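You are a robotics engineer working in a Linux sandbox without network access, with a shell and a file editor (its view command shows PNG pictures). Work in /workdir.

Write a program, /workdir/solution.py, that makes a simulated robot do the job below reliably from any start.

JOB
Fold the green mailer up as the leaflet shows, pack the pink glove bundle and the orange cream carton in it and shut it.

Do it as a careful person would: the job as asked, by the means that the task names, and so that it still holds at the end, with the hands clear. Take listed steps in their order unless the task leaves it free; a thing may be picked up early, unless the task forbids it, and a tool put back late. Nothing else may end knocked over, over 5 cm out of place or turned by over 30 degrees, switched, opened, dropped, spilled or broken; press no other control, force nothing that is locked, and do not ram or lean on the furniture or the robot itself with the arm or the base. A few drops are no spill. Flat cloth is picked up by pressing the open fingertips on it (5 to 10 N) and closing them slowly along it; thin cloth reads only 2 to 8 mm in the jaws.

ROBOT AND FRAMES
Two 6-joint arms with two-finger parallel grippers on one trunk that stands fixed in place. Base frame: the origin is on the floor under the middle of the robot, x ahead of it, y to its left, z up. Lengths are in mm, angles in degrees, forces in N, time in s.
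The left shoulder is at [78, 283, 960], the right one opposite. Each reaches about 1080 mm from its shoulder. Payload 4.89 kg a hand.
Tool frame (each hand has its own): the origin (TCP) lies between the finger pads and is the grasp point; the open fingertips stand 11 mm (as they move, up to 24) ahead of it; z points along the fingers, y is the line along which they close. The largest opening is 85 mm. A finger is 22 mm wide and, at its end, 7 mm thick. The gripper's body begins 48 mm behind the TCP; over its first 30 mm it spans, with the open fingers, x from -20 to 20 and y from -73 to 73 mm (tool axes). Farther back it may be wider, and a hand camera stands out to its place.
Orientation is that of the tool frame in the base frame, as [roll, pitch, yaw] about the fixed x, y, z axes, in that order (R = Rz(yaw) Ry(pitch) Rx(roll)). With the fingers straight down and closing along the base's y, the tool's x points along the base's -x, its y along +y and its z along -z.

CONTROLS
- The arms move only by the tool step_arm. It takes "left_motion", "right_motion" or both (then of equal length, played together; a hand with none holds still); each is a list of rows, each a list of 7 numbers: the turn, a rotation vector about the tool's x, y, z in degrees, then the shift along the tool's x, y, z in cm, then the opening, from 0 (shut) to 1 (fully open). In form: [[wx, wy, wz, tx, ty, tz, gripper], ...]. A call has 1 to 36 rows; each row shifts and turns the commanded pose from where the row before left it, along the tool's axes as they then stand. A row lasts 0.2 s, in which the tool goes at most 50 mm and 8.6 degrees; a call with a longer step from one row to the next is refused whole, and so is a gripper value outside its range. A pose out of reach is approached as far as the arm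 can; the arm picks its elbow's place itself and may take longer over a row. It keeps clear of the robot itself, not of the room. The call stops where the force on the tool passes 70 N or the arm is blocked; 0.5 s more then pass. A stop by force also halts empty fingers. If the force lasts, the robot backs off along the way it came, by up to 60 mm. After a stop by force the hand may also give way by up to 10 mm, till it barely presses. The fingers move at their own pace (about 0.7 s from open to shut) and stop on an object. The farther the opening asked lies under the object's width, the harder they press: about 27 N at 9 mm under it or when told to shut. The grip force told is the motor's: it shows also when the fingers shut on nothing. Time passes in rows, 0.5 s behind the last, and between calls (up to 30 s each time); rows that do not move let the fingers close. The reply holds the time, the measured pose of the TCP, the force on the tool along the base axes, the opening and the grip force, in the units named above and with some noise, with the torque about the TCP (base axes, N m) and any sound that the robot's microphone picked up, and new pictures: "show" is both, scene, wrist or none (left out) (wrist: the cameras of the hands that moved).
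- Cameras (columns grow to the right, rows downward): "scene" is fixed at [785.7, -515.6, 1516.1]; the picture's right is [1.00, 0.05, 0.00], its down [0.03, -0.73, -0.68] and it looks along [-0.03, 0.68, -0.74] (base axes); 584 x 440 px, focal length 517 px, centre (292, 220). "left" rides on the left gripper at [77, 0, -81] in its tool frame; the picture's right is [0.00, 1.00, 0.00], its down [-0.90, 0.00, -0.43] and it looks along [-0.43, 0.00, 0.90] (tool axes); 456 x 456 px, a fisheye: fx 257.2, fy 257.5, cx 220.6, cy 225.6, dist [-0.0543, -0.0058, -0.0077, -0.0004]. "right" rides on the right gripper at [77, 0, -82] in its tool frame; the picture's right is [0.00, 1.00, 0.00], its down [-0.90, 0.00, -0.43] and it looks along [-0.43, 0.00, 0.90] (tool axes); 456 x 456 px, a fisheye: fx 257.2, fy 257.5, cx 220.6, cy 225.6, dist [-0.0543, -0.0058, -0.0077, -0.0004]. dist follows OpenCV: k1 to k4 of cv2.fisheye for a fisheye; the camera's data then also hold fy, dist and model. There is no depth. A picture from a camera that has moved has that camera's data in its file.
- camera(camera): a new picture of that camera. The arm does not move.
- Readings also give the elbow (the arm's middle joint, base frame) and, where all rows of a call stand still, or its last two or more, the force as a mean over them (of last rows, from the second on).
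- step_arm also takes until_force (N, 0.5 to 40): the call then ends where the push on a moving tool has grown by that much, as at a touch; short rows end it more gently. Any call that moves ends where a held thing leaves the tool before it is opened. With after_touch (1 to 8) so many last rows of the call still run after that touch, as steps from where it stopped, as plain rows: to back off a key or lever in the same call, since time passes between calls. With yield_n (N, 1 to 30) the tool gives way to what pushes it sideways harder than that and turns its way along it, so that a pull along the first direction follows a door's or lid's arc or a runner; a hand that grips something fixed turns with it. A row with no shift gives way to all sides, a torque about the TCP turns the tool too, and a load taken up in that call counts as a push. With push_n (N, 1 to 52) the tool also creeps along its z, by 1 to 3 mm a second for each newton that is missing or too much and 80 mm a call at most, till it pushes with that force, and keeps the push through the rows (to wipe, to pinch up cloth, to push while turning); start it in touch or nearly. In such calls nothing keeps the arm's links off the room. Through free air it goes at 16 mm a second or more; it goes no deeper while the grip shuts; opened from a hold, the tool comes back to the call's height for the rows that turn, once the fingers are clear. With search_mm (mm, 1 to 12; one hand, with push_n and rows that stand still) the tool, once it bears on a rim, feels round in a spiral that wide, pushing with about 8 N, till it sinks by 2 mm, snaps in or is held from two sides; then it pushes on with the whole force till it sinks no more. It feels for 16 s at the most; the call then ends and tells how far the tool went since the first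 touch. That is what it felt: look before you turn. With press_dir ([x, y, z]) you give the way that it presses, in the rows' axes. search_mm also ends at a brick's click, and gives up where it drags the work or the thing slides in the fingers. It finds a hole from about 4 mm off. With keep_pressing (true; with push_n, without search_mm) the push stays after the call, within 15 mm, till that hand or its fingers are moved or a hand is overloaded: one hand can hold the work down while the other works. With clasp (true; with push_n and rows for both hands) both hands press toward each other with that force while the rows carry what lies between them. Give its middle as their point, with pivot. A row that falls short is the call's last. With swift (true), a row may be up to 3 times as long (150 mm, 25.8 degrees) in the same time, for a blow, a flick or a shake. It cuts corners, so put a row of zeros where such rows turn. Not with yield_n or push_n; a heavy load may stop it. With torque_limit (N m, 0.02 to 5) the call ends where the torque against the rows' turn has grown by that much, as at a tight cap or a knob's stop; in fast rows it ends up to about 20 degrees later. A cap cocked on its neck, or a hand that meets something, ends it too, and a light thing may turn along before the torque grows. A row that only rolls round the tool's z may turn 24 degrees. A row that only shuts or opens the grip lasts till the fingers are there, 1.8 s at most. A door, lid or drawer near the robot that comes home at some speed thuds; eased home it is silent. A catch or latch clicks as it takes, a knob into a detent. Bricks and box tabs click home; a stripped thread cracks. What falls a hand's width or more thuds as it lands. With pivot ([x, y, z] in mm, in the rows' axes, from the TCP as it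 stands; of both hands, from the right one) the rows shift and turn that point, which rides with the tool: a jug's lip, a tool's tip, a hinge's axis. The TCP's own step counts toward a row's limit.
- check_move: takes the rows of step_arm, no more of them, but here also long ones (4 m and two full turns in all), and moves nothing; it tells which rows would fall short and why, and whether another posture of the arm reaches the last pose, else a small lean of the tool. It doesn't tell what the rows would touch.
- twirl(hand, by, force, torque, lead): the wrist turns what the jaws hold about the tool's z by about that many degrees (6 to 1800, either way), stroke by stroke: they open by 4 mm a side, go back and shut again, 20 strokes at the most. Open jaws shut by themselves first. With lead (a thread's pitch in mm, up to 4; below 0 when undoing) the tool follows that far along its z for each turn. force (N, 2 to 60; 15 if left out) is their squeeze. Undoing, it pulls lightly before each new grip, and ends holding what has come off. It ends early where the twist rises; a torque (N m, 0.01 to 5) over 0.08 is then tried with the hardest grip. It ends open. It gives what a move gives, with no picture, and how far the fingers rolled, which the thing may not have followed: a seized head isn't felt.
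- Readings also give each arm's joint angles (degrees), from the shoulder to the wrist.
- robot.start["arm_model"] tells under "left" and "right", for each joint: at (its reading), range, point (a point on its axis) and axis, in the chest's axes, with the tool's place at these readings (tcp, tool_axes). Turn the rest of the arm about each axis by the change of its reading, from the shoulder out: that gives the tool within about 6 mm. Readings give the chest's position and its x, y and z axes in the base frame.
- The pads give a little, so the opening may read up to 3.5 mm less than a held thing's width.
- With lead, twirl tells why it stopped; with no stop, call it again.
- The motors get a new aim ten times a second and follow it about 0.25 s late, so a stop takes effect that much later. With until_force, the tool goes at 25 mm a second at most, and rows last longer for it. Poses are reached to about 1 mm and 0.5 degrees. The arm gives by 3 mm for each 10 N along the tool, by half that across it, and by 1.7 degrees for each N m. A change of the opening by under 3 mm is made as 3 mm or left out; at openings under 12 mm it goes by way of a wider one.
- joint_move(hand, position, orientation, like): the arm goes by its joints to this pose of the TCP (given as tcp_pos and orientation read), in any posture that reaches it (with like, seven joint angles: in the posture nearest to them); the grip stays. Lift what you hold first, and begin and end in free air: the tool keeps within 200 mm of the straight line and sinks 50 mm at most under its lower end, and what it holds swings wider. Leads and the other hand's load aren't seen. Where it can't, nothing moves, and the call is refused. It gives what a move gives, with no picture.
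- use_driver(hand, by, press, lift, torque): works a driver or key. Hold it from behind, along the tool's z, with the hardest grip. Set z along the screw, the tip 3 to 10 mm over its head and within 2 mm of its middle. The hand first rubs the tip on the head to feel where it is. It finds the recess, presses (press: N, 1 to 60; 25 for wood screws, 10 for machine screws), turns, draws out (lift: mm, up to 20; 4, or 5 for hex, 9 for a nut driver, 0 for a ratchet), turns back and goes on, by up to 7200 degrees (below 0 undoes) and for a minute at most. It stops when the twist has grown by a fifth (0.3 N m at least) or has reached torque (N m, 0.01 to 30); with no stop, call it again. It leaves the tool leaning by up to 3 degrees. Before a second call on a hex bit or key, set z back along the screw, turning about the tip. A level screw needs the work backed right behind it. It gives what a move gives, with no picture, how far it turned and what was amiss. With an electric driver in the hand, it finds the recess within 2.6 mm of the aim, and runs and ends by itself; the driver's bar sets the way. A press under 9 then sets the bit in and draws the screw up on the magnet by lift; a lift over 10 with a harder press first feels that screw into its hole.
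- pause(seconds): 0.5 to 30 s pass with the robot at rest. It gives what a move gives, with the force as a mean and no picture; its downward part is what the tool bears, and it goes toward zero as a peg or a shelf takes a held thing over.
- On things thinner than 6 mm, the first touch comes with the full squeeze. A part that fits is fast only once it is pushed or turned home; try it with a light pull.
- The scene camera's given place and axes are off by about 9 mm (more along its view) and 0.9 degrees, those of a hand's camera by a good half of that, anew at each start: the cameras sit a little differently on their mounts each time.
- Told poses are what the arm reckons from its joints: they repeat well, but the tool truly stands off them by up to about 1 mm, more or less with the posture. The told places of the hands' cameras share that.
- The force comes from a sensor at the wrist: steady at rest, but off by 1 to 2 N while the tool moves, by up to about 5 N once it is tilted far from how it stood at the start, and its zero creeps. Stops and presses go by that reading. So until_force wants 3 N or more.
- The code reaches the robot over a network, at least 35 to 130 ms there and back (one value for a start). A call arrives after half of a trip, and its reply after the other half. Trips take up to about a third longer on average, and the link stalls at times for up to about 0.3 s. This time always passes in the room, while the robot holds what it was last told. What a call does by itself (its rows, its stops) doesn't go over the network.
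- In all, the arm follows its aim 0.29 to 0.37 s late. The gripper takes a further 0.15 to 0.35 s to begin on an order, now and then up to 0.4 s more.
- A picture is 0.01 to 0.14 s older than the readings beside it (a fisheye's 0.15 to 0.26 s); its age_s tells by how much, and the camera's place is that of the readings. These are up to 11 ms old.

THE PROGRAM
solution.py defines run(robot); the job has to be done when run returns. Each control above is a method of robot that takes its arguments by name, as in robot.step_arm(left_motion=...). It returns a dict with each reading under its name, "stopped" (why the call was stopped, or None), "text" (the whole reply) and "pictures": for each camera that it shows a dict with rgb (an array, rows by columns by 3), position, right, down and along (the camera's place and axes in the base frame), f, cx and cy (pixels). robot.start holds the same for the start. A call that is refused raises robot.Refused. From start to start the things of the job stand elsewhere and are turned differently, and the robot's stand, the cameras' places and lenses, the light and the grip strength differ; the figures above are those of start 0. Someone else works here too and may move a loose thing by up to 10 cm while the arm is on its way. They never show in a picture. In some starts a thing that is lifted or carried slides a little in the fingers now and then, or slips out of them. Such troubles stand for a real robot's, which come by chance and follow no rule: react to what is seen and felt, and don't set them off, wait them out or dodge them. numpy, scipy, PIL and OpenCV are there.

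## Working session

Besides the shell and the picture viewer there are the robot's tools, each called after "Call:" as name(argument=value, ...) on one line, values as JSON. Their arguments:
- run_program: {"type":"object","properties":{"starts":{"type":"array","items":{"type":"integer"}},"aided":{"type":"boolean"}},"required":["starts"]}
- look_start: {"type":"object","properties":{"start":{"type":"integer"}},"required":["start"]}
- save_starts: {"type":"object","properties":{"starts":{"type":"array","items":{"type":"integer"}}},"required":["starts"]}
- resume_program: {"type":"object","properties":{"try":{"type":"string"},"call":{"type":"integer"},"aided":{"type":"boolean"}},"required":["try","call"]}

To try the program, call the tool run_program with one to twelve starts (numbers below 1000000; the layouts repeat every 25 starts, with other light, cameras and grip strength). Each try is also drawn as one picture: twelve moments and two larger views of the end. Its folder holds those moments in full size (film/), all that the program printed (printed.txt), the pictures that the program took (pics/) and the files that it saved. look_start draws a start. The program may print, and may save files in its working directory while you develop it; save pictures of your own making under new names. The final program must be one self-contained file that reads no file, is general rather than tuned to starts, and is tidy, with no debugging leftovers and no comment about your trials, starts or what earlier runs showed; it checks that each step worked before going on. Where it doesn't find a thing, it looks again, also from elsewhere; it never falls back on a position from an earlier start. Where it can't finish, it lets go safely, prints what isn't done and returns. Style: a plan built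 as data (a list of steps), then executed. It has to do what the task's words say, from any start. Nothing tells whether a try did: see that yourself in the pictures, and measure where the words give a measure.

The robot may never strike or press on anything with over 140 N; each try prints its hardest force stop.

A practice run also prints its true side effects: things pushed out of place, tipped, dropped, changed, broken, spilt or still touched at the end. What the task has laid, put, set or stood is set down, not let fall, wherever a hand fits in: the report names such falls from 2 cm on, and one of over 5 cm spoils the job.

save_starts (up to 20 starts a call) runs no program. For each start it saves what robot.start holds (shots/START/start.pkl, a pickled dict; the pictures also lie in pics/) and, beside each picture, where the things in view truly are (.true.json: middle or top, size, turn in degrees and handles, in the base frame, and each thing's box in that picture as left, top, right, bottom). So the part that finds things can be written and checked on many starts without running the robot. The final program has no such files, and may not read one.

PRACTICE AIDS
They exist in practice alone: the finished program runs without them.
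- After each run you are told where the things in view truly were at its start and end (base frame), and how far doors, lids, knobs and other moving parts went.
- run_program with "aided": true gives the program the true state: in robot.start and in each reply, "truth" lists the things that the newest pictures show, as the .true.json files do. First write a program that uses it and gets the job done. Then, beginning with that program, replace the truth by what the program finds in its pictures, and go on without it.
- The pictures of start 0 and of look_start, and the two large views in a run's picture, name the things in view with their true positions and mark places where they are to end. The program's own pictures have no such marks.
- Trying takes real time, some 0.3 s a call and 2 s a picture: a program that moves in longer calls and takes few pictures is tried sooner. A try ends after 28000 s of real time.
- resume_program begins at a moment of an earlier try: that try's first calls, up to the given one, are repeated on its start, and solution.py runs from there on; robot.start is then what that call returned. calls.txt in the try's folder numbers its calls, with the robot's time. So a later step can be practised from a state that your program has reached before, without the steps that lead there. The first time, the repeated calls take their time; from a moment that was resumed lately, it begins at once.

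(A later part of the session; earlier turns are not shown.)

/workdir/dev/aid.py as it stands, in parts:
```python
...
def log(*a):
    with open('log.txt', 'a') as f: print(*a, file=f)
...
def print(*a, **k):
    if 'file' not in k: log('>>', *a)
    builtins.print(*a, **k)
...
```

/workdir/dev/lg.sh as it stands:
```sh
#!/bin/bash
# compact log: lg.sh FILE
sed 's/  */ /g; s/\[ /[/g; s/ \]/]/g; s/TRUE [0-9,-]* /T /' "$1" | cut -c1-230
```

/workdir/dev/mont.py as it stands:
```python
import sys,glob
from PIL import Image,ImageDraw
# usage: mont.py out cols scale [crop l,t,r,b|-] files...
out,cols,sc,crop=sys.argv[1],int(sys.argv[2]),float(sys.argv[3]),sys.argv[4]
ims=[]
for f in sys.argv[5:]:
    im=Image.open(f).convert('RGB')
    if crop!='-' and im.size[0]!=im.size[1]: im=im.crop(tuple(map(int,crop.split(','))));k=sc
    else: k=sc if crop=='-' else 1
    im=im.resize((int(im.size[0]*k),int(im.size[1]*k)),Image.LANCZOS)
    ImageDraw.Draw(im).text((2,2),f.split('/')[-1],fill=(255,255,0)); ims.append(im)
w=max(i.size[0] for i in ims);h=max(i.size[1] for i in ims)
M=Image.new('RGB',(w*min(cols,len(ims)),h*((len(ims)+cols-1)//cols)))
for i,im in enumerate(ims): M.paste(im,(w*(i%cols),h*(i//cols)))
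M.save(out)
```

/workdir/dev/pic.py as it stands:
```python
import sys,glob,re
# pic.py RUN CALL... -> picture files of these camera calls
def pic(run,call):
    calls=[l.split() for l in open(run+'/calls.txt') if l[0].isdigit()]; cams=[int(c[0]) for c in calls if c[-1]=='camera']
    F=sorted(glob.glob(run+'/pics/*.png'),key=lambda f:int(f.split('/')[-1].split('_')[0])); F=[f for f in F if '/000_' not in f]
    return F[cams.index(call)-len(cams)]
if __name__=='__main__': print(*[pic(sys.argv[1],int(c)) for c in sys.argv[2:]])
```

Call:
run_program(starts=[113,114,115,118,119,120,123,124], aided=true)

```text
start 113: the program ran to its end; ended at 827 s after 474 calls; force stops 1, the hardest at 147 N; side effects: none; picture: runs/037_start113/film.png
truly, at the start (base frame, mm): green mailer middle [686.0, 46.0, 731.0], turned -14.0 degrees; pink glove bundle middle [880.0, -217.0, 743.0], turned -45.0 degrees; green mailer inside top [686.0, 50.0, 733.0], turned -14.0 degrees; orange cream carton middle [979.0, -118.0, 743.0], turned -45.0 degrees; green mailer lid middle [727.0, 216.0, 731.0], turned to -0.0 degrees (shut 90.0, open 0.0); green mailer back wall middle [706.0, 132.0, 731.0], turned to -0.0 degrees (shut 90.0, open 0.0); green mailer left lid wing middle [629.0, 240.0, 731.0], turned to 0.0 degrees (shut 90.0, open 0.0); green mailer left back ear middle [599.0, 156.0, 731.0], turned to 0.0 degrees (shut 90.0, open 0.0); green mailer tuck flap middle [746.0, 296.0, 731.0], turned to -0.0 degrees (shut 90.0, open 0.0); green mailer right lid wing middle [824.0, 193.0, 731.0], turned to 0.0 degrees (shut 90.0, open 0.0); green mailer right back ear middle [813.0, 105.0, 731.0], turned to 0.0 degrees (shut 90.0, open 0.0); green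 mailer left outer wall middle [569.0, 74.0, 731.0], turned to -0.0 degrees (shut 90.0, open 0.0); green mailer left wall top middle [535.0, 83.0, 731.0], turned to 0.0 degrees (shut 90.0, open 0.0); green mailer right outer wall middle [802.0, 18.0, 731.0], turned to -0.0 degrees (shut 90.0, open 0.0); green mailer left inner wall middle [502.0, 91.0, 731.0], turned to 0.0 degrees (shut 90.0, open 0.0); green mailer right wall top middle [836.0, 10.0, 731.0], turned to 0.0 degrees (shut 90.0, open 0.0)
truly, at the end (base frame, mm): green mailer left wall top middle [606.0, 196.0, 794.0], turned to 93.6 degrees (shut 90.0, open 0.0); green mailer right wall top middle [604.0, 26.0, 794.0], turned to 93.1 degrees (shut 90.0, open 0.0); green mailer left outer wall middle [606.0, 200.0, 763.0], turned to 89.6 degrees (shut 90.0, open 0.0); green mailer right outer wall middle [604.0, 23.0, 763.0], turned to 89.6 degrees (shut 90.0, open 0.0); green mailer left lid wing middle [607.0, 187.0, 769.0], turned to 92.8 degrees (shut 90.0, open 0.0); green mailer right lid wing middle [605.0, 35.0, 769.0], turned to 92.8 degrees (shut 90.0, open 0.0); green mailer left inner wall middle [606.0, 192.0, 763.0], turned to 85.7 degrees (shut 90.0, open 0.0); green mailer right inner wall middle [604.0, 30.0, 763.0], turned to 86.3 degrees (shut 90.0, open 0.0); green mailer lid middle [605.0, 111.0, 792.0], turned to 91.2 degrees (shut 90.0, open 0.0); green mailer front wall middle [548.0, 112.0, 763.0], turned to 89.3 degrees (shut 90.0, open 0.0); green mailer back wall middle [661.0, 111.0, 763.0], turned to 91.1 degrees (shut 90.0, open 0.0); small blue tray middle [929.0, -167.0, 734.0], turned -45.0 degrees
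truly, parts that move: green mailer lid turns from 90 (shut) to 0 (open) degrees: -0 at the start, -45.1 to 91.2 on the way, 91.2 at the end; green mailer back wall turns from 90 (shut) to 0 (open) degrees: -0 at the start, -0 to 135.7 on the way, 91.1 at the end; green mailer left lid wing turns from 90 (shut) to 0 (open) degrees: 0 at the start, 0 to 155.6 on the way, 92.8 at the end; green mailer left back ear turns from 90 (shut) to 0 (open) degrees: 0 at the start, -1.7 to 155.7 on the way, 89.5 at the end; green mailer tuck flap turns from 90 (shut) to 0 (open) degrees: -0 at the start, -0.1 to 116 on the way, 88.4 at the end; green mailer right lid wing turns from 90 (shut) to 0 (open) degrees: 0 at the start, -0.2 to 155.6 on the way, 92.8 at the end; green mailer right back ear turns from 90 (shut) to 0 (open) degrees: 0 at the start, -1.7 to 161.6 on the way, 89.5 at the end; green mailer left outer wall turns from 90 (shut) to 0 (open) degrees: -0 at the start, -0 to 90.5 on the way, 89.6 at the end
Could not slide the mailer to where both hands reach it: the front wall is not between the fingers
Could not slide the mailer to where both hands reach it: stopped in row 13 (left hand): the force on the tool passed its limit at 147 N (the readings are from after the stop); the commanded pose is now the measured one
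The mailer is folded, packed and shut.

start 114: the program ran to its end; ended at 738 s after 433 calls; force stops 0; side effects: none; picture: runs/037_start114/film.png
truly, at the start (base frame, mm): green mailer middle [692.0, 109.0, 731.0], turned -53.0 degrees; pink glove bundle middle [896.0, -92.0, 743.0], turned -47.0 degrees; green mailer inside top [696.0, 112.0, 733.0], turned -53.0 degrees; orange cream carton middle [998.0, 5.0, 743.0], turned -47.0 degrees; stock card middle [924.0, -444.0, 851.0], turned -131.0 degrees; green mailer left back ear middle [697.0, 249.0, 731.0], turned to 0.0 degrees (shut 90.0, open 0.0); green mailer left wall top middle [600.0, 234.0, 731.0], turned to 0.0 degrees (shut 90.0, open 0.0); green mailer left outer wall middle [621.0, 206.0, 731.0], turned to -0.0 degrees (shut 90.0, open 0.0); green mailer left inner wall middle [580.0, 261.0, 731.0], turned to 0.0 degrees (shut 90.0, open 0.0); green mailer left lid wing middle [773.0, 294.0, 731.0], turned to 0.0 degrees (shut 90.0, open 0.0); green mailer back wall middle [763.0, 162.0, 731.0], turned to -0.0 degrees (shut 90.0, open 0.0); green mailer left front ear middle [557.0, 146.0, 731.0], turned to -0.0 degrees (shut 90.0, open 0.0); green mailer lid middle [833.0, 213.0, 731.0], turned to -0.0 degrees (shut 90.0, open 0.0); green mailer right inner wall middle [805.0, -43.0, 731.0], turned to 0.0 degrees (shut 90.0, open 0.0); green mailer right front ear middle [688.0, -31.0, 731.0], turned to -0.0 degrees (shut 90.0, open 0.0); dust cloth middle [730.0, -683.0, 851.0], its own corners [[733.0, -516.0, 851.0], [567.0, -686.0, 852.0], [724.0, -842.0, 851.0], [890.0, -672.0, 851.0]], 100% lying open
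truly, at the end (base frame, mm): green mailer right wall top middle [647.0, 79.0, 794.0], turned to 92.1 degrees (shut 90.0, open 0.0); green mailer left wall top middle [655.0, 250.0, 794.0], turned to 92.8 degrees (shut 90.0, open 0.0); green mailer right outer wall middle [646.0, 76.0, 763.0], turned to 89.6 degrees (shut 90.0, open 0.0); green mailer left outer wall middle [655.0, 253.0, 763.0], turned to 89.6 degrees (shut 90.0, open 0.0); green mailer right lid wing middle [648.0, 88.0, 769.0], turned to 90.9 degrees (shut 90.0, open 0.0); green mailer left lid wing middle [656.0, 241.0, 769.0], turned to 91.5 degrees (shut 90.0, open 0.0); green mailer right inner wall middle [647.0, 83.0, 763.0], turned to 87.2 degrees (shut 90.0, open 0.0); green mailer left inner wall middle [655.0, 246.0, 763.0], turned to 86.5 degrees (shut 90.0, open 0.0); green mailer lid middle [651.0, 164.0, 792.0], turned to 91.2 degrees (shut 90.0, open 0.0); green mailer front wall middle [594.0, 167.0, 763.0], turned to 89.3 degrees (shut 90.0, open 0.0); green mailer back wall middle [707.0, 162.0, 763.0], turned to 91.1 degrees (shut 90.0, open 0.0); small blue tray middle [947.0, -44.0, 734.0], turned -47.0 degrees; mailer leaflet middle [1054.0, 473.0, 863.0], turned -52.0 degrees
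truly, parts that move: green mailer left back ear turns from 90 (shut) to 0 (open) degrees: 0 at the start, -1.9 to 153.9 on the way, 89.5 at the end; green mailer left wall top turns from 90 (shut) to 0 (open) degrees: 0 at the start, 0 to 97.8 on the way, 92.8 at the end; green mailer left outer wall turns from 90 (shut) to 0 (open) degrees: -0 at the start, -0 to 90.5 on the way, 89.6 at the end; green mailer left inner wall turns from 90 (shut) to 0 (open) degrees: 0 at the start, 0 to 110 on the way, 86.5 at the end; green mailer left lid wing turns from 90 (shut) to 0 (open) degrees: 0 at the start, -0.2 to 153.5 on the way, 91.5 at the end; green mailer back wall turns from 90 (shut) to 0 (open) degrees: -0 at the start, -0 to 135.9 on the way, 91.1 at the end; green mailer left front ear turns from 90 (shut) to 0 (open) degrees: -0 at the start, -19.6 to 155.5 on the way, 89.5 at the end; green mailer lid turns from 90 (shut) to 0 (open) degrees: -0 at the start, -43.9 to 91.2 on the way, 91.2 at the end
The mailer is folded, packed and shut.

start 115: the program ran to its end; ended at 705 s after 417 calls; force stops 0; side effects: none; picture: runs/037_start115/film.png
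truly, at the start (base frame, mm): green mailer middle [658.0, 117.0, 731.0], turned -70.0 degrees; pink glove bundle middle [875.0, -170.0, 743.0], turned -111.0 degrees; green mailer inside top [662.0, 118.0, 733.0], turned -70.0 degrees; orange cream carton middle [1005.0, -221.0, 743.0], turned -111.0 degrees; green mailer left inner wall middle [595.0, 295.0, 731.0], turned to 0.0 degrees (shut 90.0, open 0.0); green mailer left wall top middle [606.0, 263.0, 731.0], turned to 0.0 degrees (shut 90.0, open 0.0); green mailer left outer wall middle [618.0, 230.0, 731.0], turned to -0.0 degrees (shut 90.0, open 0.0); green mailer left front ear middle [540.0, 191.0, 731.0], turned to -0.0 degrees (shut 90.0, open 0.0); green mailer left back ear middle [703.0, 250.0, 731.0], turned to 0.0 degrees (shut 90.0, open 0.0); green mailer front wall middle [575.0, 88.0, 731.0], turned to 0.0 degrees (shut 90.0, open 0.0); green mailer back wall middle [741.0, 146.0, 731.0], turned to -0.0 degrees (shut 90.0, open 0.0); green mailer left lid wing middle [789.0, 270.0, 731.0], turned to 0.0 degrees (shut 90.0, open 0.0); green mailer lid middle [822.0, 175.0, 731.0], turned to -0.0 degrees (shut 90.0, open 0.0); green mailer right front ear middle [613.0, -16.0, 731.0], turned to -0.0 degrees (shut 90.0, open 0.0); green mailer right outer wall middle [698.0, 4.0, 731.0], turned to -0.0 degrees (shut 90.0, open 0.0); green mailer right back ear middle [777.0, 42.0, 731.0], turned to 0.0 degrees (shut 90.0, open 0.0)
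truly, at the end (base frame, mm): green mailer right wall top middle [637.0, 55.0, 794.0], turned to 93.8 degrees (shut 90.0, open 0.0); green mailer left wall top middle [651.0, 225.0, 794.0], turned to 93.0 degrees (shut 90.0, open 0.0); green mailer right outer wall middle [636.0, 52.0, 763.0], turned to 89.6 degrees (shut 90.0, open 0.0); green mailer right lid wing middle [638.0, 65.0, 769.0], turned to 94.6 degrees (shut 90.0, open 0.0); green mailer right inner wall middle [637.0, 59.0, 763.0], turned to 85.6 degrees (shut 90.0, open 0.0); green mailer left outer wall middle [651.0, 228.0, 763.0], turned to 89.6 degrees (shut 90.0, open 0.0); green mailer left lid wing middle [651.0, 216.0, 769.0], turned to 91.8 degrees (shut 90.0, open 0.0); green mailer left inner wall middle [651.0, 221.0, 763.0], turned to 86.4 degrees (shut 90.0, open 0.0); green mailer lid middle [644.0, 140.0, 792.0], turned to 91.2 degrees (shut 90.0, open 0.0); green mailer front wall middle [587.0, 145.0, 763.0], turned to 89.3 degrees (shut 90.0, open 0.0); green mailer back wall middle [699.0, 136.0, 763.0], turned to 91.1 degrees (shut 90.0, open 0.0); small blue tray middle [940.0, -196.0, 734.0], turned -111.0 degrees
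truly, parts that move: green mailer left inner wall turns from 90 (shut) to 0 (open) degrees: 0 at the start, 0 to 109.9 on the way, 86.4 at the end; green mailer left wall top turns from 90 (shut) to 0 (open) degrees: 0 at the start, 0 to 98 on the way, 93 at the end; green mailer left outer wall turns from 90 (shut) to 0 (open) degrees: -0 at the start, -0 to 90.5 on the way, 89.6 at the end; green mailer left front ear turns from 90 (shut) to 0 (open) degrees: -0 at the start, -22.6 to 157.1 on the way, 89.5 at the end; green mailer left back ear turns from 90 (shut) to 0 (open) degrees: 0 at the start, -2 to 153.4 on the way, 89.5 at the end; green mailer front wall turns from 90 (shut) to 0 (open) degrees: 0 at the start, 0 to 144.5 on the way, 89.3 at the end; green mailer back wall turns from 90 (shut) to 0 (open) degrees: -0 at the start, -0 to 135.9 on the way, 91.1 at the end; green mailer left lid wing turns from 90 (shut) to 0 (open) degrees: 0 at the start, -0.7 to 154 on the way, 91.8 at the end
The mailer is folded, packed and shut.

start 118: the program ran to its end; ended at 696 s after 415 calls; force stops 0; side effects: none; picture: runs/037_start118/film.png
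truly, at the start (base frame, mm): green mailer middle [686.0, 81.0, 731.0], turned -49.0 degrees; pink glove bundle middle [914.0, -154.0, 743.0], turned -121.0 degrees; green mailer inside top [689.0, 83.0, 733.0], turned -49.0 degrees; orange cream carton middle [1033.0, -227.0, 743.0], turned -121.0 degrees; green mailer left wall top middle [584.0, 198.0, 731.0], turned to 0.0 degrees (shut 90.0, open 0.0); green mailer left outer wall middle [607.0, 171.0, 731.0], turned to -0.0 degrees (shut 90.0, open 0.0); green mailer left inner wall middle [562.0, 223.0, 731.0], turned to 0.0 degrees (shut 90.0, open 0.0); green mailer left back ear middle [679.0, 221.0, 731.0], turned to 0.0 degrees (shut 90.0, open 0.0); green mailer left front ear middle [549.0, 107.0, 731.0], turned to -0.0 degrees (shut 90.0, open 0.0); green mailer right front ear middle [693.0, -59.0, 731.0], turned to -0.0 degrees (shut 90.0, open 0.0); green mailer back wall middle [753.0, 139.0, 731.0], turned to -0.0 degrees (shut 90.0, open 0.0); green mailer left lid wing middle [752.0, 271.0, 731.0], turned to 0.0 degrees (shut 90.0, open 0.0); green mailer front wall middle [620.0, 23.0, 731.0], turned to 0.0 degrees (shut 90.0, open 0.0); green mailer lid middle [818.0, 195.0, 731.0], turned to -0.0 degrees (shut 90.0, open 0.0); green mailer right outer wall middle [765.0, -10.0, 731.0], turned to -0.0 degrees (shut 90.0, open 0.0); green mailer right back ear middle [824.0, 55.0, 731.0], turned to 0.0 degrees (shut 90.0, open 0.0)
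truly, at the end (base frame, mm): green mailer right wall top middle [629.0, 55.0, 794.0], turned to 92.6 degrees (shut 90.0, open 0.0); green mailer left wall top middle [635.0, 225.0, 794.0], turned to 92.3 degrees (shut 90.0, open 0.0); green mailer right outer wall middle [629.0, 51.0, 763.0], turned to 89.6 degrees (shut 90.0, open 0.0); green mailer left outer wall middle [635.0, 228.0, 763.0], turned to 89.6 degrees (shut 90.0, open 0.0); green mailer right lid wing middle [630.0, 64.0, 769.0], turned to 92.0 degrees (shut 90.0, open 0.0); green mailer left lid wing middle [636.0, 217.0, 769.0], turned to 90.2 degrees (shut 90.0, open 0.0); green mailer right inner wall middle [629.0, 58.0, 763.0], turned to 86.8 degrees (shut 90.0, open 0.0); green mailer left inner wall middle [635.0, 221.0, 763.0], turned to 87.0 degrees (shut 90.0, open 0.0); green mailer lid middle [633.0, 140.0, 792.0], turned to 91.3 degrees (shut 90.0, open 0.0); green mailer front wall middle [575.0, 142.0, 763.0], turned to 89.3 degrees (shut 90.0, open 0.0); green mailer back wall middle [688.0, 138.0, 763.0], turned to 91.0 degrees (shut 90.0, open 0.0); small blue tray middle [973.0, -191.0, 734.0], turned -121.0 degrees
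truly, parts that move: green mailer left wall top turns from 90 (shut) to 0 (open) degrees: 0 at the start, 0 to 96 on the way, 92.3 at the end; green mailer left outer wall turns from 90 (shut) to 0 (open) degrees: -0 at the start, -0 to 90.6 on the way, 89.6 at the end; green mailer left inner wall turns from 90 (shut) to 0 (open) degrees: 0 at the start, 0 to 109.9 on the way, 87 at the end; green mailer left back ear turns from 90 (shut) to 0 (open) degrees: 0 at the start, -1.8 to 150.1 on the way, 89.5 at the end; green mailer left front ear turns from 90 (shut) to 0 (open) degrees: -0 at the start, -20.4 to 159.6 on the way, 89.5 at the end; green mailer right front ear turns from 90 (shut) to 0 (open) degrees: -0 at the start, -20.4 to 159.4 on the way, 89.5 at the end; green mailer back wall turns from 90 (shut) to 0 (open) degrees: -0 at the start, -0 to 135.8 on the way, 91 at the end; green mailer left lid wing turns from 90 (shut) to 0 (open) degrees: 0 at the start, 0 to 151.4 on the way, 90.2 at the end
The mailer is folded, packed and shut.

start 119: the program ran to its end; ended at 699 s after 418 calls; force stops 0; side effects: none; picture: runs/037_start119/film.png
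truly, at the start (base frame, mm): green mailer middle [672.0, 123.0, 731.0], turned -43.0 degrees; pink glove bundle middle [915.0, -111.0, 743.0], turned -45.0 degrees; green mailer inside top [675.0, 126.0, 733.0], turned -43.0 degrees; orange cream carton middle [1014.0, -12.0, 743.0], turned -45.0 degrees; green mailer left lid wing middle [719.0, 319.0, 731.0], turned to 0.0 degrees (shut 90.0, open 0.0); green mailer left back ear middle [651.0, 262.0, 731.0], turned to 0.0 degrees (shut 90.0, open 0.0); green mailer left inner wall middle [534.0, 253.0, 731.0], turned to 0.0 degrees (shut 90.0, open 0.0); green mailer left wall top middle [559.0, 230.0, 731.0], turned to 0.0 degrees (shut 90.0, open 0.0); green mailer left outer wall middle [585.0, 206.0, 731.0], turned to -0.0 degrees (shut 90.0, open 0.0); green mailer lid middle [792.0, 250.0, 731.0], turned to -0.0 degrees (shut 90.0, open 0.0); green mailer back wall middle [732.0, 187.0, 731.0], turned to -0.0 degrees (shut 90.0, open 0.0); green mailer tuck flap middle [848.0, 310.0, 731.0], turned to -0.0 degrees (shut 90.0, open 0.0); green mailer right front ear middle [692.0, -15.0, 731.0], turned to -0.0 degrees (shut 90.0, open 0.0); green mailer left front ear middle [532.0, 136.0, 731.0], turned to -0.0 degrees (shut 90.0, open 0.0); green mailer front wall middle [612.0, 60.0, 731.0], turned to 0.0 degrees (shut 90.0, open 0.0); green mailer right lid wing middle [865.0, 181.0, 731.0], turned to 0.0 degrees (shut 90.0, open 0.0)
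truly, at the end (base frame, mm): green mailer right wall top middle [660.0, 74.0, 794.0], turned to 92.7 degrees (shut 90.0, open 0.0); green mailer left wall top middle [660.0, 244.0, 794.0], turned to 93.4 degrees (shut 90.0, open 0.0); green mailer right outer wall middle [660.0, 70.0, 763.0], turned to 89.6 degrees (shut 90.0, open 0.0); green mailer left outer wall middle [660.0, 247.0, 763.0], turned to 89.6 degrees (shut 90.0, open 0.0); green mailer right lid wing middle [661.0, 83.0, 769.0], turned to 92.9 degrees (shut 90.0, open 0.0); green mailer left lid wing middle [661.0, 236.0, 769.0], turned to 89.0 degrees (shut 90.0, open 0.0); green mailer right inner wall middle [660.0, 77.0, 763.0], turned to 86.6 degrees (shut 90.0, open 0.0); green mailer left inner wall middle [660.0, 240.0, 763.0], turned to 85.9 degrees (shut 90.0, open 0.0); green mailer lid middle [660.0, 159.0, 792.0], turned to 91.2 degrees (shut 90.0, open 0.0); green mailer front wall middle [603.0, 159.0, 763.0], turned to 89.3 degrees (shut 90.0, open 0.0); green mailer back wall middle [716.0, 159.0, 763.0], turned to 91.1 degrees (shut 90.0, open 0.0); small blue tray middle [964.0, -61.0, 734.0], turned -45.0 degrees
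truly, parts that move: green mailer left lid wing turns from 90 (shut) to 0 (open) degrees: 0 at the start, 0 to 146.9 on the way, 89 at the end; green mailer left back ear turns from 90 (shut) to 0 (open) degrees: 0 at the start, -1.8 to 150.3 on the way, 89.5 at the end; green mailer left inner wall turns from 90 (shut) to 0 (open) degrees: 0 at the start, 0 to 109.5 on the way, 85.9 at the end; green mailer left wall top turns from 90 (shut) to 0 (open) degrees: 0 at the start, 0 to 97.4 on the way, 93.4 at the end; green mailer left outer wall turns from 90 (shut) to 0 (open) degrees: -0 at the start, -0 to 90.3 on the way, 89.6 at the end; green mailer lid turns from 90 (shut) to 0 (open) degrees: -0 at the start, -44.2 to 91.3 on the way, 91.2 at the end; green mailer back wall turns from 90 (shut) to 0 (open) degrees: -0 at the start, -0 to 135.7 on the way, 91.1 at the end; green mailer tuck flap turns from 90 (shut) to 0 (open) degrees: -0 at the start, -0 to 114.3 on the way, 88.4 at the end
The mailer is folded, packed and shut.

start 120: the program ran to its end; ended at 707 s after 426 calls; force stops 0; side effects: none; picture: runs/037_start120/film.png
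truly, at the start (base frame, mm): green mailer middle [638.0, 139.0, 731.0], turned -63.0 degrees; pink glove bundle middle [899.0, -100.0, 743.0], turned -46.0 degrees; green mailer inside top [641.0, 140.0, 733.0], turned -63.0 degrees; orange cream carton middle [1000.0, -3.0, 743.0], turned -46.0 degrees; green mailer left lid wing middle [749.0, 307.0, 731.0], turned to 0.0 degrees (shut 90.0, open 0.0); green mailer left back ear middle [666.0, 276.0, 731.0], turned to 0.0 degrees (shut 90.0, open 0.0); green mailer left inner wall middle [553.0, 308.0, 731.0], turned to 0.0 degrees (shut 90.0, open 0.0); green mailer left wall top middle [568.0, 277.0, 731.0], turned to 0.0 degrees (shut 90.0, open 0.0); green mailer left outer wall middle [584.0, 246.0, 731.0], turned to -0.0 degrees (shut 90.0, open 0.0); green mailer lid middle [793.0, 217.0, 731.0], turned to -0.0 degrees (shut 90.0, open 0.0); green mailer back wall middle [716.0, 178.0, 731.0], turned to -0.0 degrees (shut 90.0, open 0.0); green mailer tuck flap middle [867.0, 254.0, 731.0], turned to -0.0 degrees (shut 90.0, open 0.0); green mailer right front ear middle [610.0, 1.0, 731.0], turned to -0.0 degrees (shut 90.0, open 0.0); green mailer right inner wall middle [722.0, -30.0, 731.0], turned to 0.0 degrees (shut 90.0, open 0.0); green mailer left front ear middle [511.0, 198.0, 731.0], turned to -0.0 degrees (shut 90.0, open 0.0); green mailer right wall top middle [707.0, 0.0, 731.0], turned to 0.0 degrees (shut 90.0, open 0.0)
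truly, at the end (base frame, mm): green mailer right wall top middle [663.0, 73.0, 794.0], turned to 94.0 degrees (shut 90.0, open 0.0); green mailer left wall top middle [664.0, 243.0, 794.0], turned to 92.3 degrees (shut 90.0, open 0.0); green mailer right outer wall middle [663.0, 69.0, 763.0], turned to 89.6 degrees (shut 90.0, open 0.0); green mailer left outer wall middle [664.0, 247.0, 763.0], turned to 89.6 degrees (shut 90.0, open 0.0); green mailer right lid wing middle [664.0, 83.0, 769.0], turned to 94.1 degrees (shut 90.0, open 0.0); green mailer left lid wing middle [665.0, 235.0, 769.0], turned to 90.8 degrees (shut 90.0, open 0.0); green mailer right inner wall middle [663.0, 77.0, 763.0], turned to 85.3 degrees (shut 90.0, open 0.0); green mailer left inner wall middle [664.0, 239.0, 763.0], turned to 87.0 degrees (shut 90.0, open 0.0); green mailer lid middle [664.0, 158.0, 792.0], turned to 91.2 degrees (shut 90.0, open 0.0); green mailer front wall middle [607.0, 159.0, 763.0], turned to 89.3 degrees (shut 90.0, open 0.0); green mailer back wall middle [719.0, 157.0, 763.0], turned to 91.1 degrees (shut 90.0, open 0.0); small blue tray middle [949.0, -52.0, 734.0], turned -46.0 degrees; mailer leaflet middle [1082.0, 414.0, 863.0], turned -46.0 degrees
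truly, parts that move: green mailer left lid wing turns from 90 (shut) to 0 (open) degrees: 0 at the start, 0 to 152.3 on the way, 90.8 at the end; green mailer left back ear turns from 90 (shut) to 0 (open) degrees: 0 at the start, -1.9 to 153.1 on the way, 89.5 at the end; green mailer left inner wall turns from 90 (shut) to 0 (open) degrees: 0 at the start, 0 to 110.5 on the way, 87 at the end; green mailer left wall top turns from 90 (shut) to 0 (open) degrees: 0 at the start, 0 to 97 on the way, 92.3 at the end; green mailer left outer wall turns from 90 (shut) to 0 (open) degrees: -0 at the start, -0 to 90.5 on the way, 89.6 at the end; green mailer lid turns from 90 (shut) to 0 (open) degrees: -0 at the start, -44.2 to 91.2 on the way, 91.2 at the end; green mailer back wall turns from 90 (shut) to 0 (open) degrees: -0 at the start, -0 to 135.9 on the way, 91.1 at the end; green mailer tuck flap turns from 90 (shut) to 0 (open) degrees: -0 at the start, -0 to 114.8 on the way, 88.4 at the end
The mailer is folded, packed and shut.

start 123: the program ran to its end; ended at 727 s after 417 calls; force stops 0; side effects: none; picture: runs/037_start123/film.png
truly, at the start (base frame, mm): green mailer middle [735.0, 59.0, 731.0], turned -47.0 degrees; pink glove bundle middle [915.0, -181.0, 743.0], turned -45.0 degrees; green mailer inside top [738.0, 61.0, 733.0], turned -47.0 degrees; orange cream carton middle [1014.0, -82.0, 743.0], turned -45.0 degrees; green mailer left lid wing middle [795.0, 251.0, 731.0], turned to 0.0 degrees (shut 90.0, open 0.0); green mailer left back ear middle [724.0, 198.0, 731.0], turned to 0.0 degrees (shut 90.0, open 0.0); green mailer left inner wall middle [606.0, 197.0, 731.0], turned to 0.0 degrees (shut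 90.0, open 0.0); green mailer left wall top middle [630.0, 172.0, 731.0], turned to 0.0 degrees (shut 90.0, open 0.0); green mailer left outer wall middle [654.0, 146.0, 731.0], turned to -0.0 degrees (shut 90.0, open 0.0); green mailer lid middle [863.0, 178.0, 731.0], turned to -0.0 degrees (shut 90.0, open 0.0); green mailer back wall middle [800.0, 119.0, 731.0], turned to -0.0 degrees (shut 90.0, open 0.0); green mailer tuck flap middle [923.0, 234.0, 731.0], turned to -0.0 degrees (shut 90.0, open 0.0); green mailer left front ear middle [597.0, 80.0, 731.0], turned to -0.0 degrees (shut 90.0, open 0.0); green mailer right front ear middle [747.0, -81.0, 731.0], turned to -0.0 degrees (shut 90.0, open 0.0); green mailer right lid wing middle [932.0, 105.0, 731.0], turned to 0.0 degrees (shut 90.0, open 0.0); green mailer front wall middle [671.0, -1.0, 731.0], turned to 0.0 degrees (shut 90.0, open 0.0)
truly, at the end (base frame, mm): green mailer middle [646.0, 143.0, 731.0], turned -91.0 degrees; green mailer left wall top middle [648.0, 228.0, 794.0], turned to 92.8 degrees (shut 90.0, open 0.0); green mailer right wall top middle [644.0, 58.0, 794.0], turned to 93.1 degrees (shut 90.0, open 0.0); green mailer left outer wall middle [648.0, 231.0, 763.0], turned to 89.6 degrees (shut 90.0, open 0.0); green mailer right outer wall middle [644.0, 54.0, 763.0], turned to 89.6 degrees (shut 90.0, open 0.0); green mailer left lid wing middle [649.0, 218.0, 769.0], turned to 93.1 degrees (shut 90.0, open 0.0); green mailer right lid wing middle [645.0, 67.0, 769.0], turned to 92.8 degrees (shut 90.0, open 0.0); green mailer left inner wall middle [648.0, 224.0, 763.0], turned to 86.6 degrees (shut 90.0, open 0.0); green mailer right inner wall middle [644.0, 61.0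, 763.0], turned to 86.2 degrees (shut 90.0, open 0.0); green mailer lid middle [646.0, 143.0, 792.0], turned to 91.2 degrees (shut 90.0, open 0.0); green mailer front wall middle [589.0, 144.0, 763.0], turned to 89.3 degrees (shut 90.0, open 0.0); green mailer back wall middle [702.0, 141.0, 763.0], turned to 91.1 degrees (shut 90.0, open 0.0); small blue tray middle [965.0, -132.0, 734.0], turned -45.0 degrees
truly, parts that move: green mailer left lid wing turns from 90 (shut) to 0 (open) degrees: 0 at the start, 0 to 156 on the way, 93.1 at the end; green mailer left back ear turns from 90 (shut) to 0 (open) degrees: 0 at the start, -2 to 155.7 on the way, 89.5 at the end; green mailer left inner wall turns from 90 (shut) to 0 (open) degrees: 0 at the start, 0 to 109.8 on the way, 86.6 at the end; green mailer left wall top turns from 90 (shut) to 0 (open) degrees: 0 at the start, 0 to 95 on the way, 92.8 at the end; green mailer left outer wall turns from 90 (shut) to 0 (open) degrees: -0 at the start, -0 to 90.6 on the way, 89.6 at the end; green mailer lid turns from 90 (shut) to 0 (open) degrees: -0 at the start, -46.1 to 91.3 on the way, 91.2 at the end; green mailer back wall turns from 90 (shut) to 0 (open) degrees: -0 at the start, -0 to 136 on the way, 91.1 at the end; green mailer tuck flap turns from 90 (shut) to 0 (open) degrees: -0 at the start, -0.1 to 114.2 on the way, 88.4 at the end
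The mailer is folded, packed and shut.

start 124: the program ran to its end; ended at 748 s after 425 calls; force stops 0; side effects: none; picture: runs/037_start124/film.png
truly, at the start (base frame, mm): green mailer middle [486.0, -285.0, 731.0], turned -82.0 degrees; pink glove bundle middle [519.0, -636.0, 743.0], turned -91.0 degrees; green mailer inside top [490.0, -284.0, 733.0], turned -82.0 degrees; orange cream carton middle [659.0, -638.0, 743.0], turned -91.0 degrees; green mailer right front ear middle [415.0, -406.0, 731.0], turned to -0.0 degrees (shut 90.0, open 0.0); green mailer left inner wall middle [459.0, -97.0, 731.0], turned to 0.0 degrees (shut 90.0, open 0.0); green mailer right inner wall middle [512.0, -472.0, 731.0], turned to 0.0 degrees (shut 90.0, open 0.0); green mailer left wall top middle [464.0, -131.0, 731.0], turned to 0.0 degrees (shut 90.0, open 0.0); green mailer right wall top middle [507.0, -438.0, 731.0], turned to 0.0 degrees (shut 90.0, open 0.0); green mailer right outer wall middle [503.0, -403.0, 731.0], turned to -0.0 degrees (shut 90.0, open 0.0); green mailer left outer wall middle [469.0, -166.0, 731.0], turned to -0.0 degrees (shut 90.0, open 0.0); green mailer left back ear middle [556.0, -164.0, 731.0], turned to 0.0 degrees (shut 90.0, open 0.0); green mailer left front ear middle [384.0, -188.0, 731.0], turned to -0.0 degrees (shut 90.0, open 0.0); green mailer front wall middle [399.0, -297.0, 731.0], turned to -0.0 degrees (shut 90.0, open 0.0); green mailer left lid wing middle [645.0, -161.0, 731.0], turned to 0.0 degrees (shut 90.0, open 0.0); green mailer right back ear middle [587.0, -381.0, 731.0], turned to 0.0 degrees (shut 90.0, open 0.0)
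truly, at the end (base frame, mm): green mailer right wall top middle [545.0, -90.0, 794.0], turned to 92.8 degrees (shut 90.0, open 0.0); green mailer left wall top middle [548.0, 80.0, 794.0], turned to 93.5 degrees (shut 90.0, open 0.0); green mailer right outer wall middle [545.0, -93.0, 763.0], turned to 89.6 degrees (shut 90.0, open 0.0); green mailer left outer wall middle [548.0, 84.0, 763.0], turned to 89.6 degrees (shut 90.0, open 0.0); green mailer right lid wing middle [546.0, -81.0, 769.0], turned to 91.7 degrees (shut 90.0, open 0.0); green mailer left lid wing middle [549.0, 72.0, 769.0], turned to 90.8 degrees (shut 90.0, open 0.0); green mailer right inner wall middle [545.0, -86.0, 763.0], turned to 86.5 degrees (shut 90.0, open 0.0); green mailer left inner wall middle [548.0, 77.0, 763.0], turned to 85.8 degrees (shut 90.0, open 0.0); green mailer lid middle [547.0, -5.0, 792.0], turned to 91.2 degrees (shut 90.0, open 0.0); green mailer front wall middle [490.0, -4.0, 763.0], turned to 89.3 degrees (shut 90.0, open 0.0); green mailer back wall middle [602.0, -6.0, 763.0], turned to 91.0 degrees (shut 90.0, open 0.0)
truly, parts that move: green mailer right front ear turns from 90 (shut) to 0 (open) degrees: -0 at the start, -20.7 to 160 on the way, 89.5 at the end; green mailer left inner wall turns from 90 (shut) to 0 (open) degrees: 0 at the start, 0 to 110.8 on the way, 85.8 at the end; green mailer right inner wall turns from 90 (shut) to 0 (open) degrees: 0 at the start, 0 to 110.7 on the way, 86.5 at the end; green mailer left wall top turns from 90 (shut) to 0 (open) degrees: 0 at the start, 0 to 96.4 on the way, 93.5 at the end; green mailer right wall top turns from 90 (shut) to 0 (open) degrees: 0 at the start, 0 to 99.1 on the way, 92.8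 at the end; green mailer right outer wall turns from 90 (shut) to 0 (open) degrees: -0 at the start, -0 to 90.4 on the way, 89.6 at the end; green mailer left outer wall turns from 90 (shut) to 0 (open) degrees: -0 at the start, -0 to 90.6 on the way, 89.6 at the end; green mailer left back ear turns from 90 (shut) to 0 (open) degrees: 0 at the start, -0.7 to 151.6 on the way, 89.7 at the end
The mailer is folded, packed and shut.
```

```bash
cd /workdir; dev/key.sh runs/037* | sed -E 's/front [^|]*\| //; s/sq9[^|]*\| c, c/R/g'; grep -h '\] raised' runs/037*/log.txt | sed -E 's/.*oF\[[^]]*\] \[([-0-9]+)[.0-9]*, ([-0-9]+).*/\2-\1/' | bc | tr '\n' ' '
```

```text
037_start113 [474] t=827 #15 shut  | [24]left | rest 86,-9 (saw 84.6) | 
  XX [70] check_pinch:830<pinch:826<slide_to_work_spot:989 [-15.8 43.7 42.2] [-141.4 -9.9 173.6] | 
  >> Could not slide the mailer to where both hands reach it: the front wall is not between the fingers
   | [80]ped stopped in row 13 (left hand): the force on the tool passed its limit at 147 N (the readings a | 
  XX [80] go:596<travel:627<travel:747<arrive:752<pinch:821<slide_to_work_spot:989 [ 87.3 106. 52.7] [-126.4 -114.4 170.7] | 
  >> Could not slide the mailer to where both hands reach it: stopped in row 13 (left hand): the force on the tool passed its limit at 147 N (the readin
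   | R | R | gripr52.1 | down 11 | gripr38.9 | down -1 | gripr38.9 | down 6
  last 
037_start114 [433] t=738 #15 shut  | [24]left | rest 86,-8 (saw 85.1) | R | R | gripr51.8 | down 12 | gripr38.7 | down 1 | gripr39.0 | down -0
  last 
037_start115 [417] t=705 #15 shut  | [24]left | rest 86,-10 (saw 85.7) | R | R | gripr52.2 | down 12 | gripr39.6 | down 1 | gripr39.6 | down -0 | [402]left
  last rlw=95
037_start118 [415] t=696 #15 shut  | [24]left | rest 86,-8 (saw 85.7) | R | R | gripr51.9 | down 12 | gripr39.3 | down 0 | gripr39.3 | down 0 | [400]left
  last 
037_start119 [418] t=698 #15 shut  | [24]left | rest 85,-8 (saw 85.1) | R | sq19.3:88,88,83 | R | gripr52.1 | down 10 | gripr39.2 | down 1 | gripr39.2 | down 0
  last 
037_start120 [426] t=706 #15 shut  | [24]left | rest 86,-8 (saw 85.2) | R | R | gripr52.0 | down 12 | [354]left | gripr37.1 | down 0 | gripr37.1 | down 0 | [411]left
  last rwt=95
037_start123 [417] t=727 #15 shut  | [24]left | rest 85,-6 (saw 83.5) | R | R | gripr52.0 | down 12 | gripr38.7 | down 0 | gripr38.7 | down 1
  last 
037_start124 [425] t=748 #15 shut  | [25]left | [38]left | rest 86,-9 (saw 84.7) | R | R | gripr52.1 | down 12 | gripr38.9 | down -0 | [410]left
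  last 
bash: bc: command not found
```

```bash
cd /workdir; dev/lg.sh runs/037_start113/log.txt | awk '/#0 /,/#2 /' | cut -c1-200; python3 dev/mont.py tmp/m.png 3 0.8 - $(python3 dev/pic.py runs/037_start113 $(awk '$NF=="camera" && $1>62 && $1<80 {print $1}' runs/037_start113/calls.txt | tail -6))
```

```text
== [16] t=26 #0 find the mailer and the tray
edge 45 n.p 339 tray [932.3 -170.9 733.4] [301.2 108.2]
[20] seen 685.7,45.7,729.4 y76.5 misfit 0.002 0.004 0.000 T y76 t0 
 [24] stopped stopped in row 3 (left hand): the held thing left the tool; the commanded pose is now the measured one
[29] seen 622.5,-14.8,729.4 y53.7 misfit 0.000 0.007 0.000 T y54 t0 
[33] seen 622.2,-15.2,729.4 y53.7 misfit 0.001 0.005 0.000 T y54 t0 
[41] seen 610.0,-17.7,729.4 y43.9 misfit 0.001 0.003 0.000 T y44 t0 
[45] seen 610.1,-17.7,729.4 y44.0 misfit 0.001 0.004 0.000 T y44 t0 
[49] seen 610.4,-16.9,729.4 y44.0 misfit 0.001 0.004 0.000 T y44 t0 
[51] holding l p[30.6 43.1 24.8] e[0. 0. 0.] F[-3. 4. 30.7] w0.0 oF[-0.1 -0.1 0.1] [0.6 -0.3 -2.6] 
[55] front -26 r p[-30.8 -30.2 54.1] e[-1.7 -0.2 3.2] F[-7.3 -0.3 5.5] w0.0 oF[1. 3.1 29.4] T y45 t0 fw=143 lfe=-17 rfe=-17
[63] seen 612.5,-16.9,729.4 y44.7 fw=84.6 lfe=-6.8 rfe=73.9 misfit 0.001 0.004 0.001 T y45 t0 fw=86 lfe=-9 rfe=-9
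== [63] t=123 #1 raise the front wall
[67] seen 612.6,-17.3,729.4 y44.8 fw=134.5 misfit 0.001 0.001 0.001 T y45 t0 fw=86 lfe=-9 rfe=-9
[70] pinched l p[-15.8 43.7 42.2] e[0.4 -0.2 0.] F[1.3 -2. 3.9] w0.0 oF[1.2 0.1 -0.4] 
XX [70] check_pinch:830<pinch:826<slide_to_work_spot:989 [-15.8 43.7 42.2] [-141.4 -9.9 173.6]
>> Could not slide the mailer to where both hands reach it: the front wall is not between the fingers
[79] seen 612.3,-16.8,729.4 y44.7 fw=166.3 misfit 0.001 0.096 0.005 T y45 t0 fw=86 rfe=-9
 [80] stopped stopped in row 13 (left hand): the force on the tool passed its limit at 147 N (the readings are from after th
XX [80] go:596<travel:627<travel:747<arrive:752<pinch:821<slide_to_work_spot:989 [87.3 106. 52.7] [-126.4 -114.4 170.7]
>> Could not slide the mailer to where both hands reach it: stopped in row 13 (left hand): the force on the tool passed its limit at 147 N (the readings are from after the stop); the commanded pose is
[91] seen 612.3,-16.9,729.4 y44.7 fw=165.9 misfit 0.001 0.096 0.005 T y45 t0 fw=86 rfe=-9
[95] seen 612.3,-16.6,729.4 y44.7 fw=84.4 misfit 0.001 0.010 0.005 T y45 t0 fw=86 lfe=-9 rfe=-9
[98] pinched l p[-61.8 44.6 59.] e[0.4 0.7 0.6] F[-1. -2.6 0.4] w2.8 oF[0.6 -0.1 -1.7] 
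[104] seen 593.9,109.4,729.4 y0.0 fw=83.9 misfit 0.019 0.010 0.019 T y0 t0 fw=84 lfe=-9 rfe=-9
== [104] t=206 #2 slide the mailer to where both hands reach it
```

View /workdir/tmp/m.png

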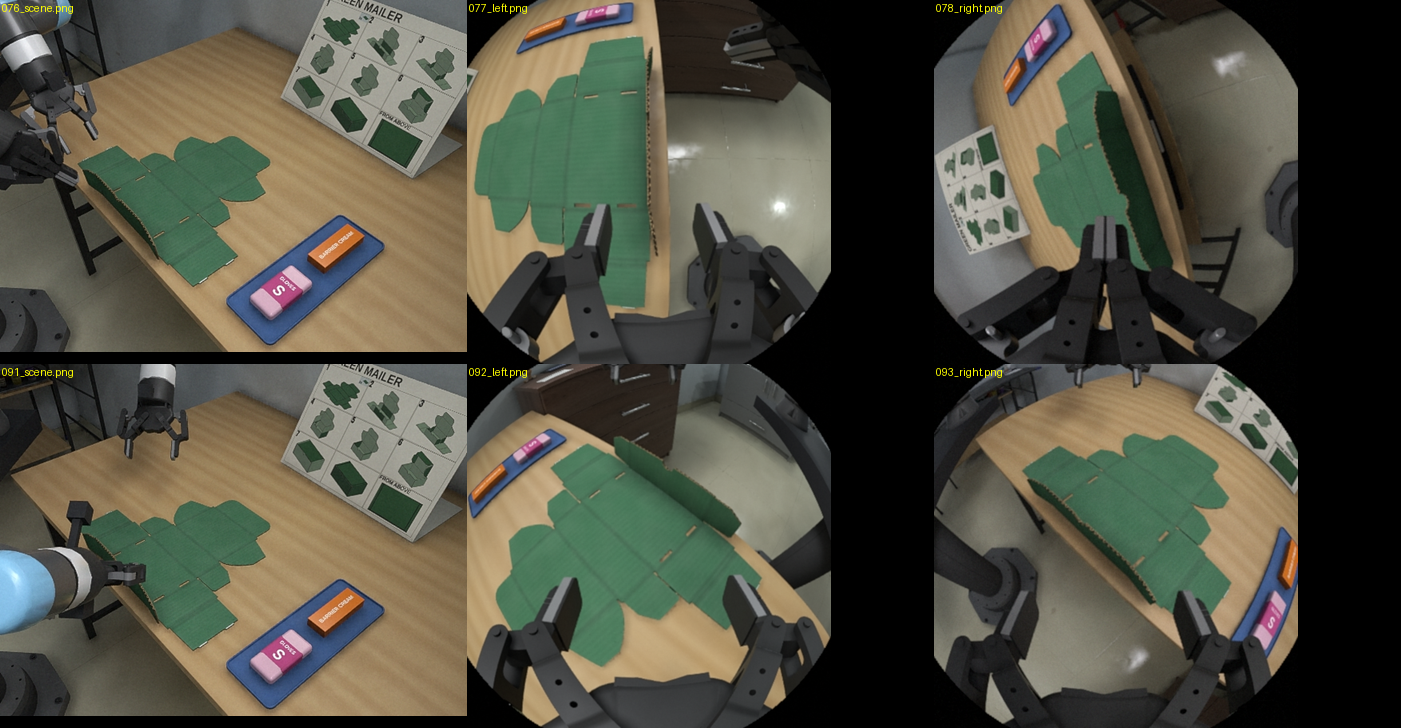

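```bash
cd /workdir; cat > dev/fit_err.py <<'EOF'
import sys,re,collections,numpy as np
E=collections.defaultdict(list)
for run in sys.argv[1:]:
    step=0
    for l in open(run+'/log.txt'):
        if l.startswith('=='): step=int(re.search(r'#(\d+)',l)[1])+1
        if '] seen' not in l or 'TRUE' not in l: continue
        a,b=l.split('TRUE'); tag=f"{run[-3:]}#{step}{l.split()[0]}"
        A,B=(dict(re.findall(r' (\w+)=(-?[\d.]+)',t)) for t in (a,b))
        for k in A:
            if k in B: E[k].append((float(A[k])-float(B[k]),tag))
        m=re.match(r' (-?\d+),(-?\d+),\d+ y(-?\d+)',b); n=re.search(r'seen (\S+),(\S+),\S+ y(\S+)',a)
        if m:
            for i,k in enumerate(('x','y','yaw')): E[k].append((float(n[i+1])-float(m[i+1]),tag))
for k,v in E.items():
    e=np.array([x for x,_ in v]); v.sort()
    print(k,len(e),np.percentile(e,[2,50,98]).round(1),*[f'{x:.1f}@{t}' for x,t in v[:3]+v[-4:]])
EOF
python3 dev/fit_err.py runs/029* runs/030_start{27,29,30,35,46} runs/035* runs/037*; grep -h '\] raised' runs/037*/log.txt | sed -E 's/.*oF\[[^]]*\] \[([-0-9]+)[.0-9]*, ([-0-9]+).*/\2 \1/' | awk '{printf "%d ", $1-$2}'
```

```text
x 1144 [-1.7 -0.1  1.5] -9.4@t35#13[347] -3.4@t29#12[273] -3.1@t30#8[214] 2.6@120#11[260] 2.7@t35#3[98] 2.7@t66#11[252] 3.3@t66#3[75]
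y 1144 [-1.5  0.6  3.1] -2.6@124#3[102] -2.2@t22#3[103] -2.2@111#14[372] 5.8@t30#8[237] 6.6@t27#3[75] 6.7@rt0#3[86] 9.7@115#3[75]
yaw 1144 [-1.  -0.2  0.7] -1.8@103#12[289] -1.6@t27#13[314] -1.6@t27#14[377] 1.1@t29#9[225] 1.2@124#3[102] 1.2@t29#11[241] 1.3@t29#8[188]
fw 639 [-7.4  0.1  1.9] -16.1@124#3[102] -11.7@t22#3[103] -9.8@118#3[71] 19.4@t35#13[347] 48.5@113#2[67] 79.9@113#2[91] 80.3@113#2[79]
bw 657 [-4.  -0.9  1.8] -8.1@t35#13[347] -6.1@t29#13[339] -5.9@t29#13[343] 2.0@t27#7[160] 2.1@106#7[169] 2.1@119#7[156] 2.3@111#7[169]
l 251 [-9.6  3.6 52.4] -10.5@123#15[417] -10.2@t46#15[415] -10.0@t22#15[418] 54.6@113#15[474] 54.7@t35#15[412] 55.1@t27#15[416] 55.7@118#15[415]
tf 49 [-1.8 -0.3  3.2] -2.3@118#12[296] -1.8@124#12[327] -1.7@t30#15[472] 1.6@t46#15[392] 2.1@t46#12[318] 3.2@t35#12[315] 3.4@t35#15[389]
lfe 22 [-3.7  1.4 82.6] -4.2@108#1[62] -3.1@t27#1[51] -2.7@111#1[51] 72.0@t22#1[66] 77.8@112#1[62] 82.4@124#1[65] 82.7@t46#1[64]
rfe 22 [-0.4  1.7 89.2] -0.5@108#1[62] -0.2@t30#1[47] 0.3@124#1[65] 3.0@118#1[47] 3.1@107#1[47] 82.9@113#1[63] 93.8@109#1[62]
low 1 [-4.8 -4.8 -4.8] -4.8@t30#8[203] -4.8@t30#8[203]
lwt 1 [-17.7 -17.7 -17.7] -17.7@t30#8[203] -17.7@t30#8[203]
liw 1 [-69.1 -69.1 -69.1] -69.1@t30#8[203] -69.1@t30#8[203]
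rbe 2 [-57.1 -32.   -6.9] -58.1@108#4[114] -5.9@108#4[127] -58.1@108#4[114] -5.9@108#4[127]
rlw 1 [-3.9 -3.9 -3.9] -3.9@108#10[292] -3.9@108#10[292]
llw 1 [-1.5 -1.5 -1.5] -1.5@108#11[318] -1.5@108#11[318]
lbe 2 [-53.1 -32.  -10.8] -54.0@109#7[183] -9.9@109#7[196] -54.0@109#7[183] -9.9@109#7[196]
13969 15792 17357 12096 12921 13654 13298 13300 14645 13029 13254 12702 14526 14186 12859 16183 
```

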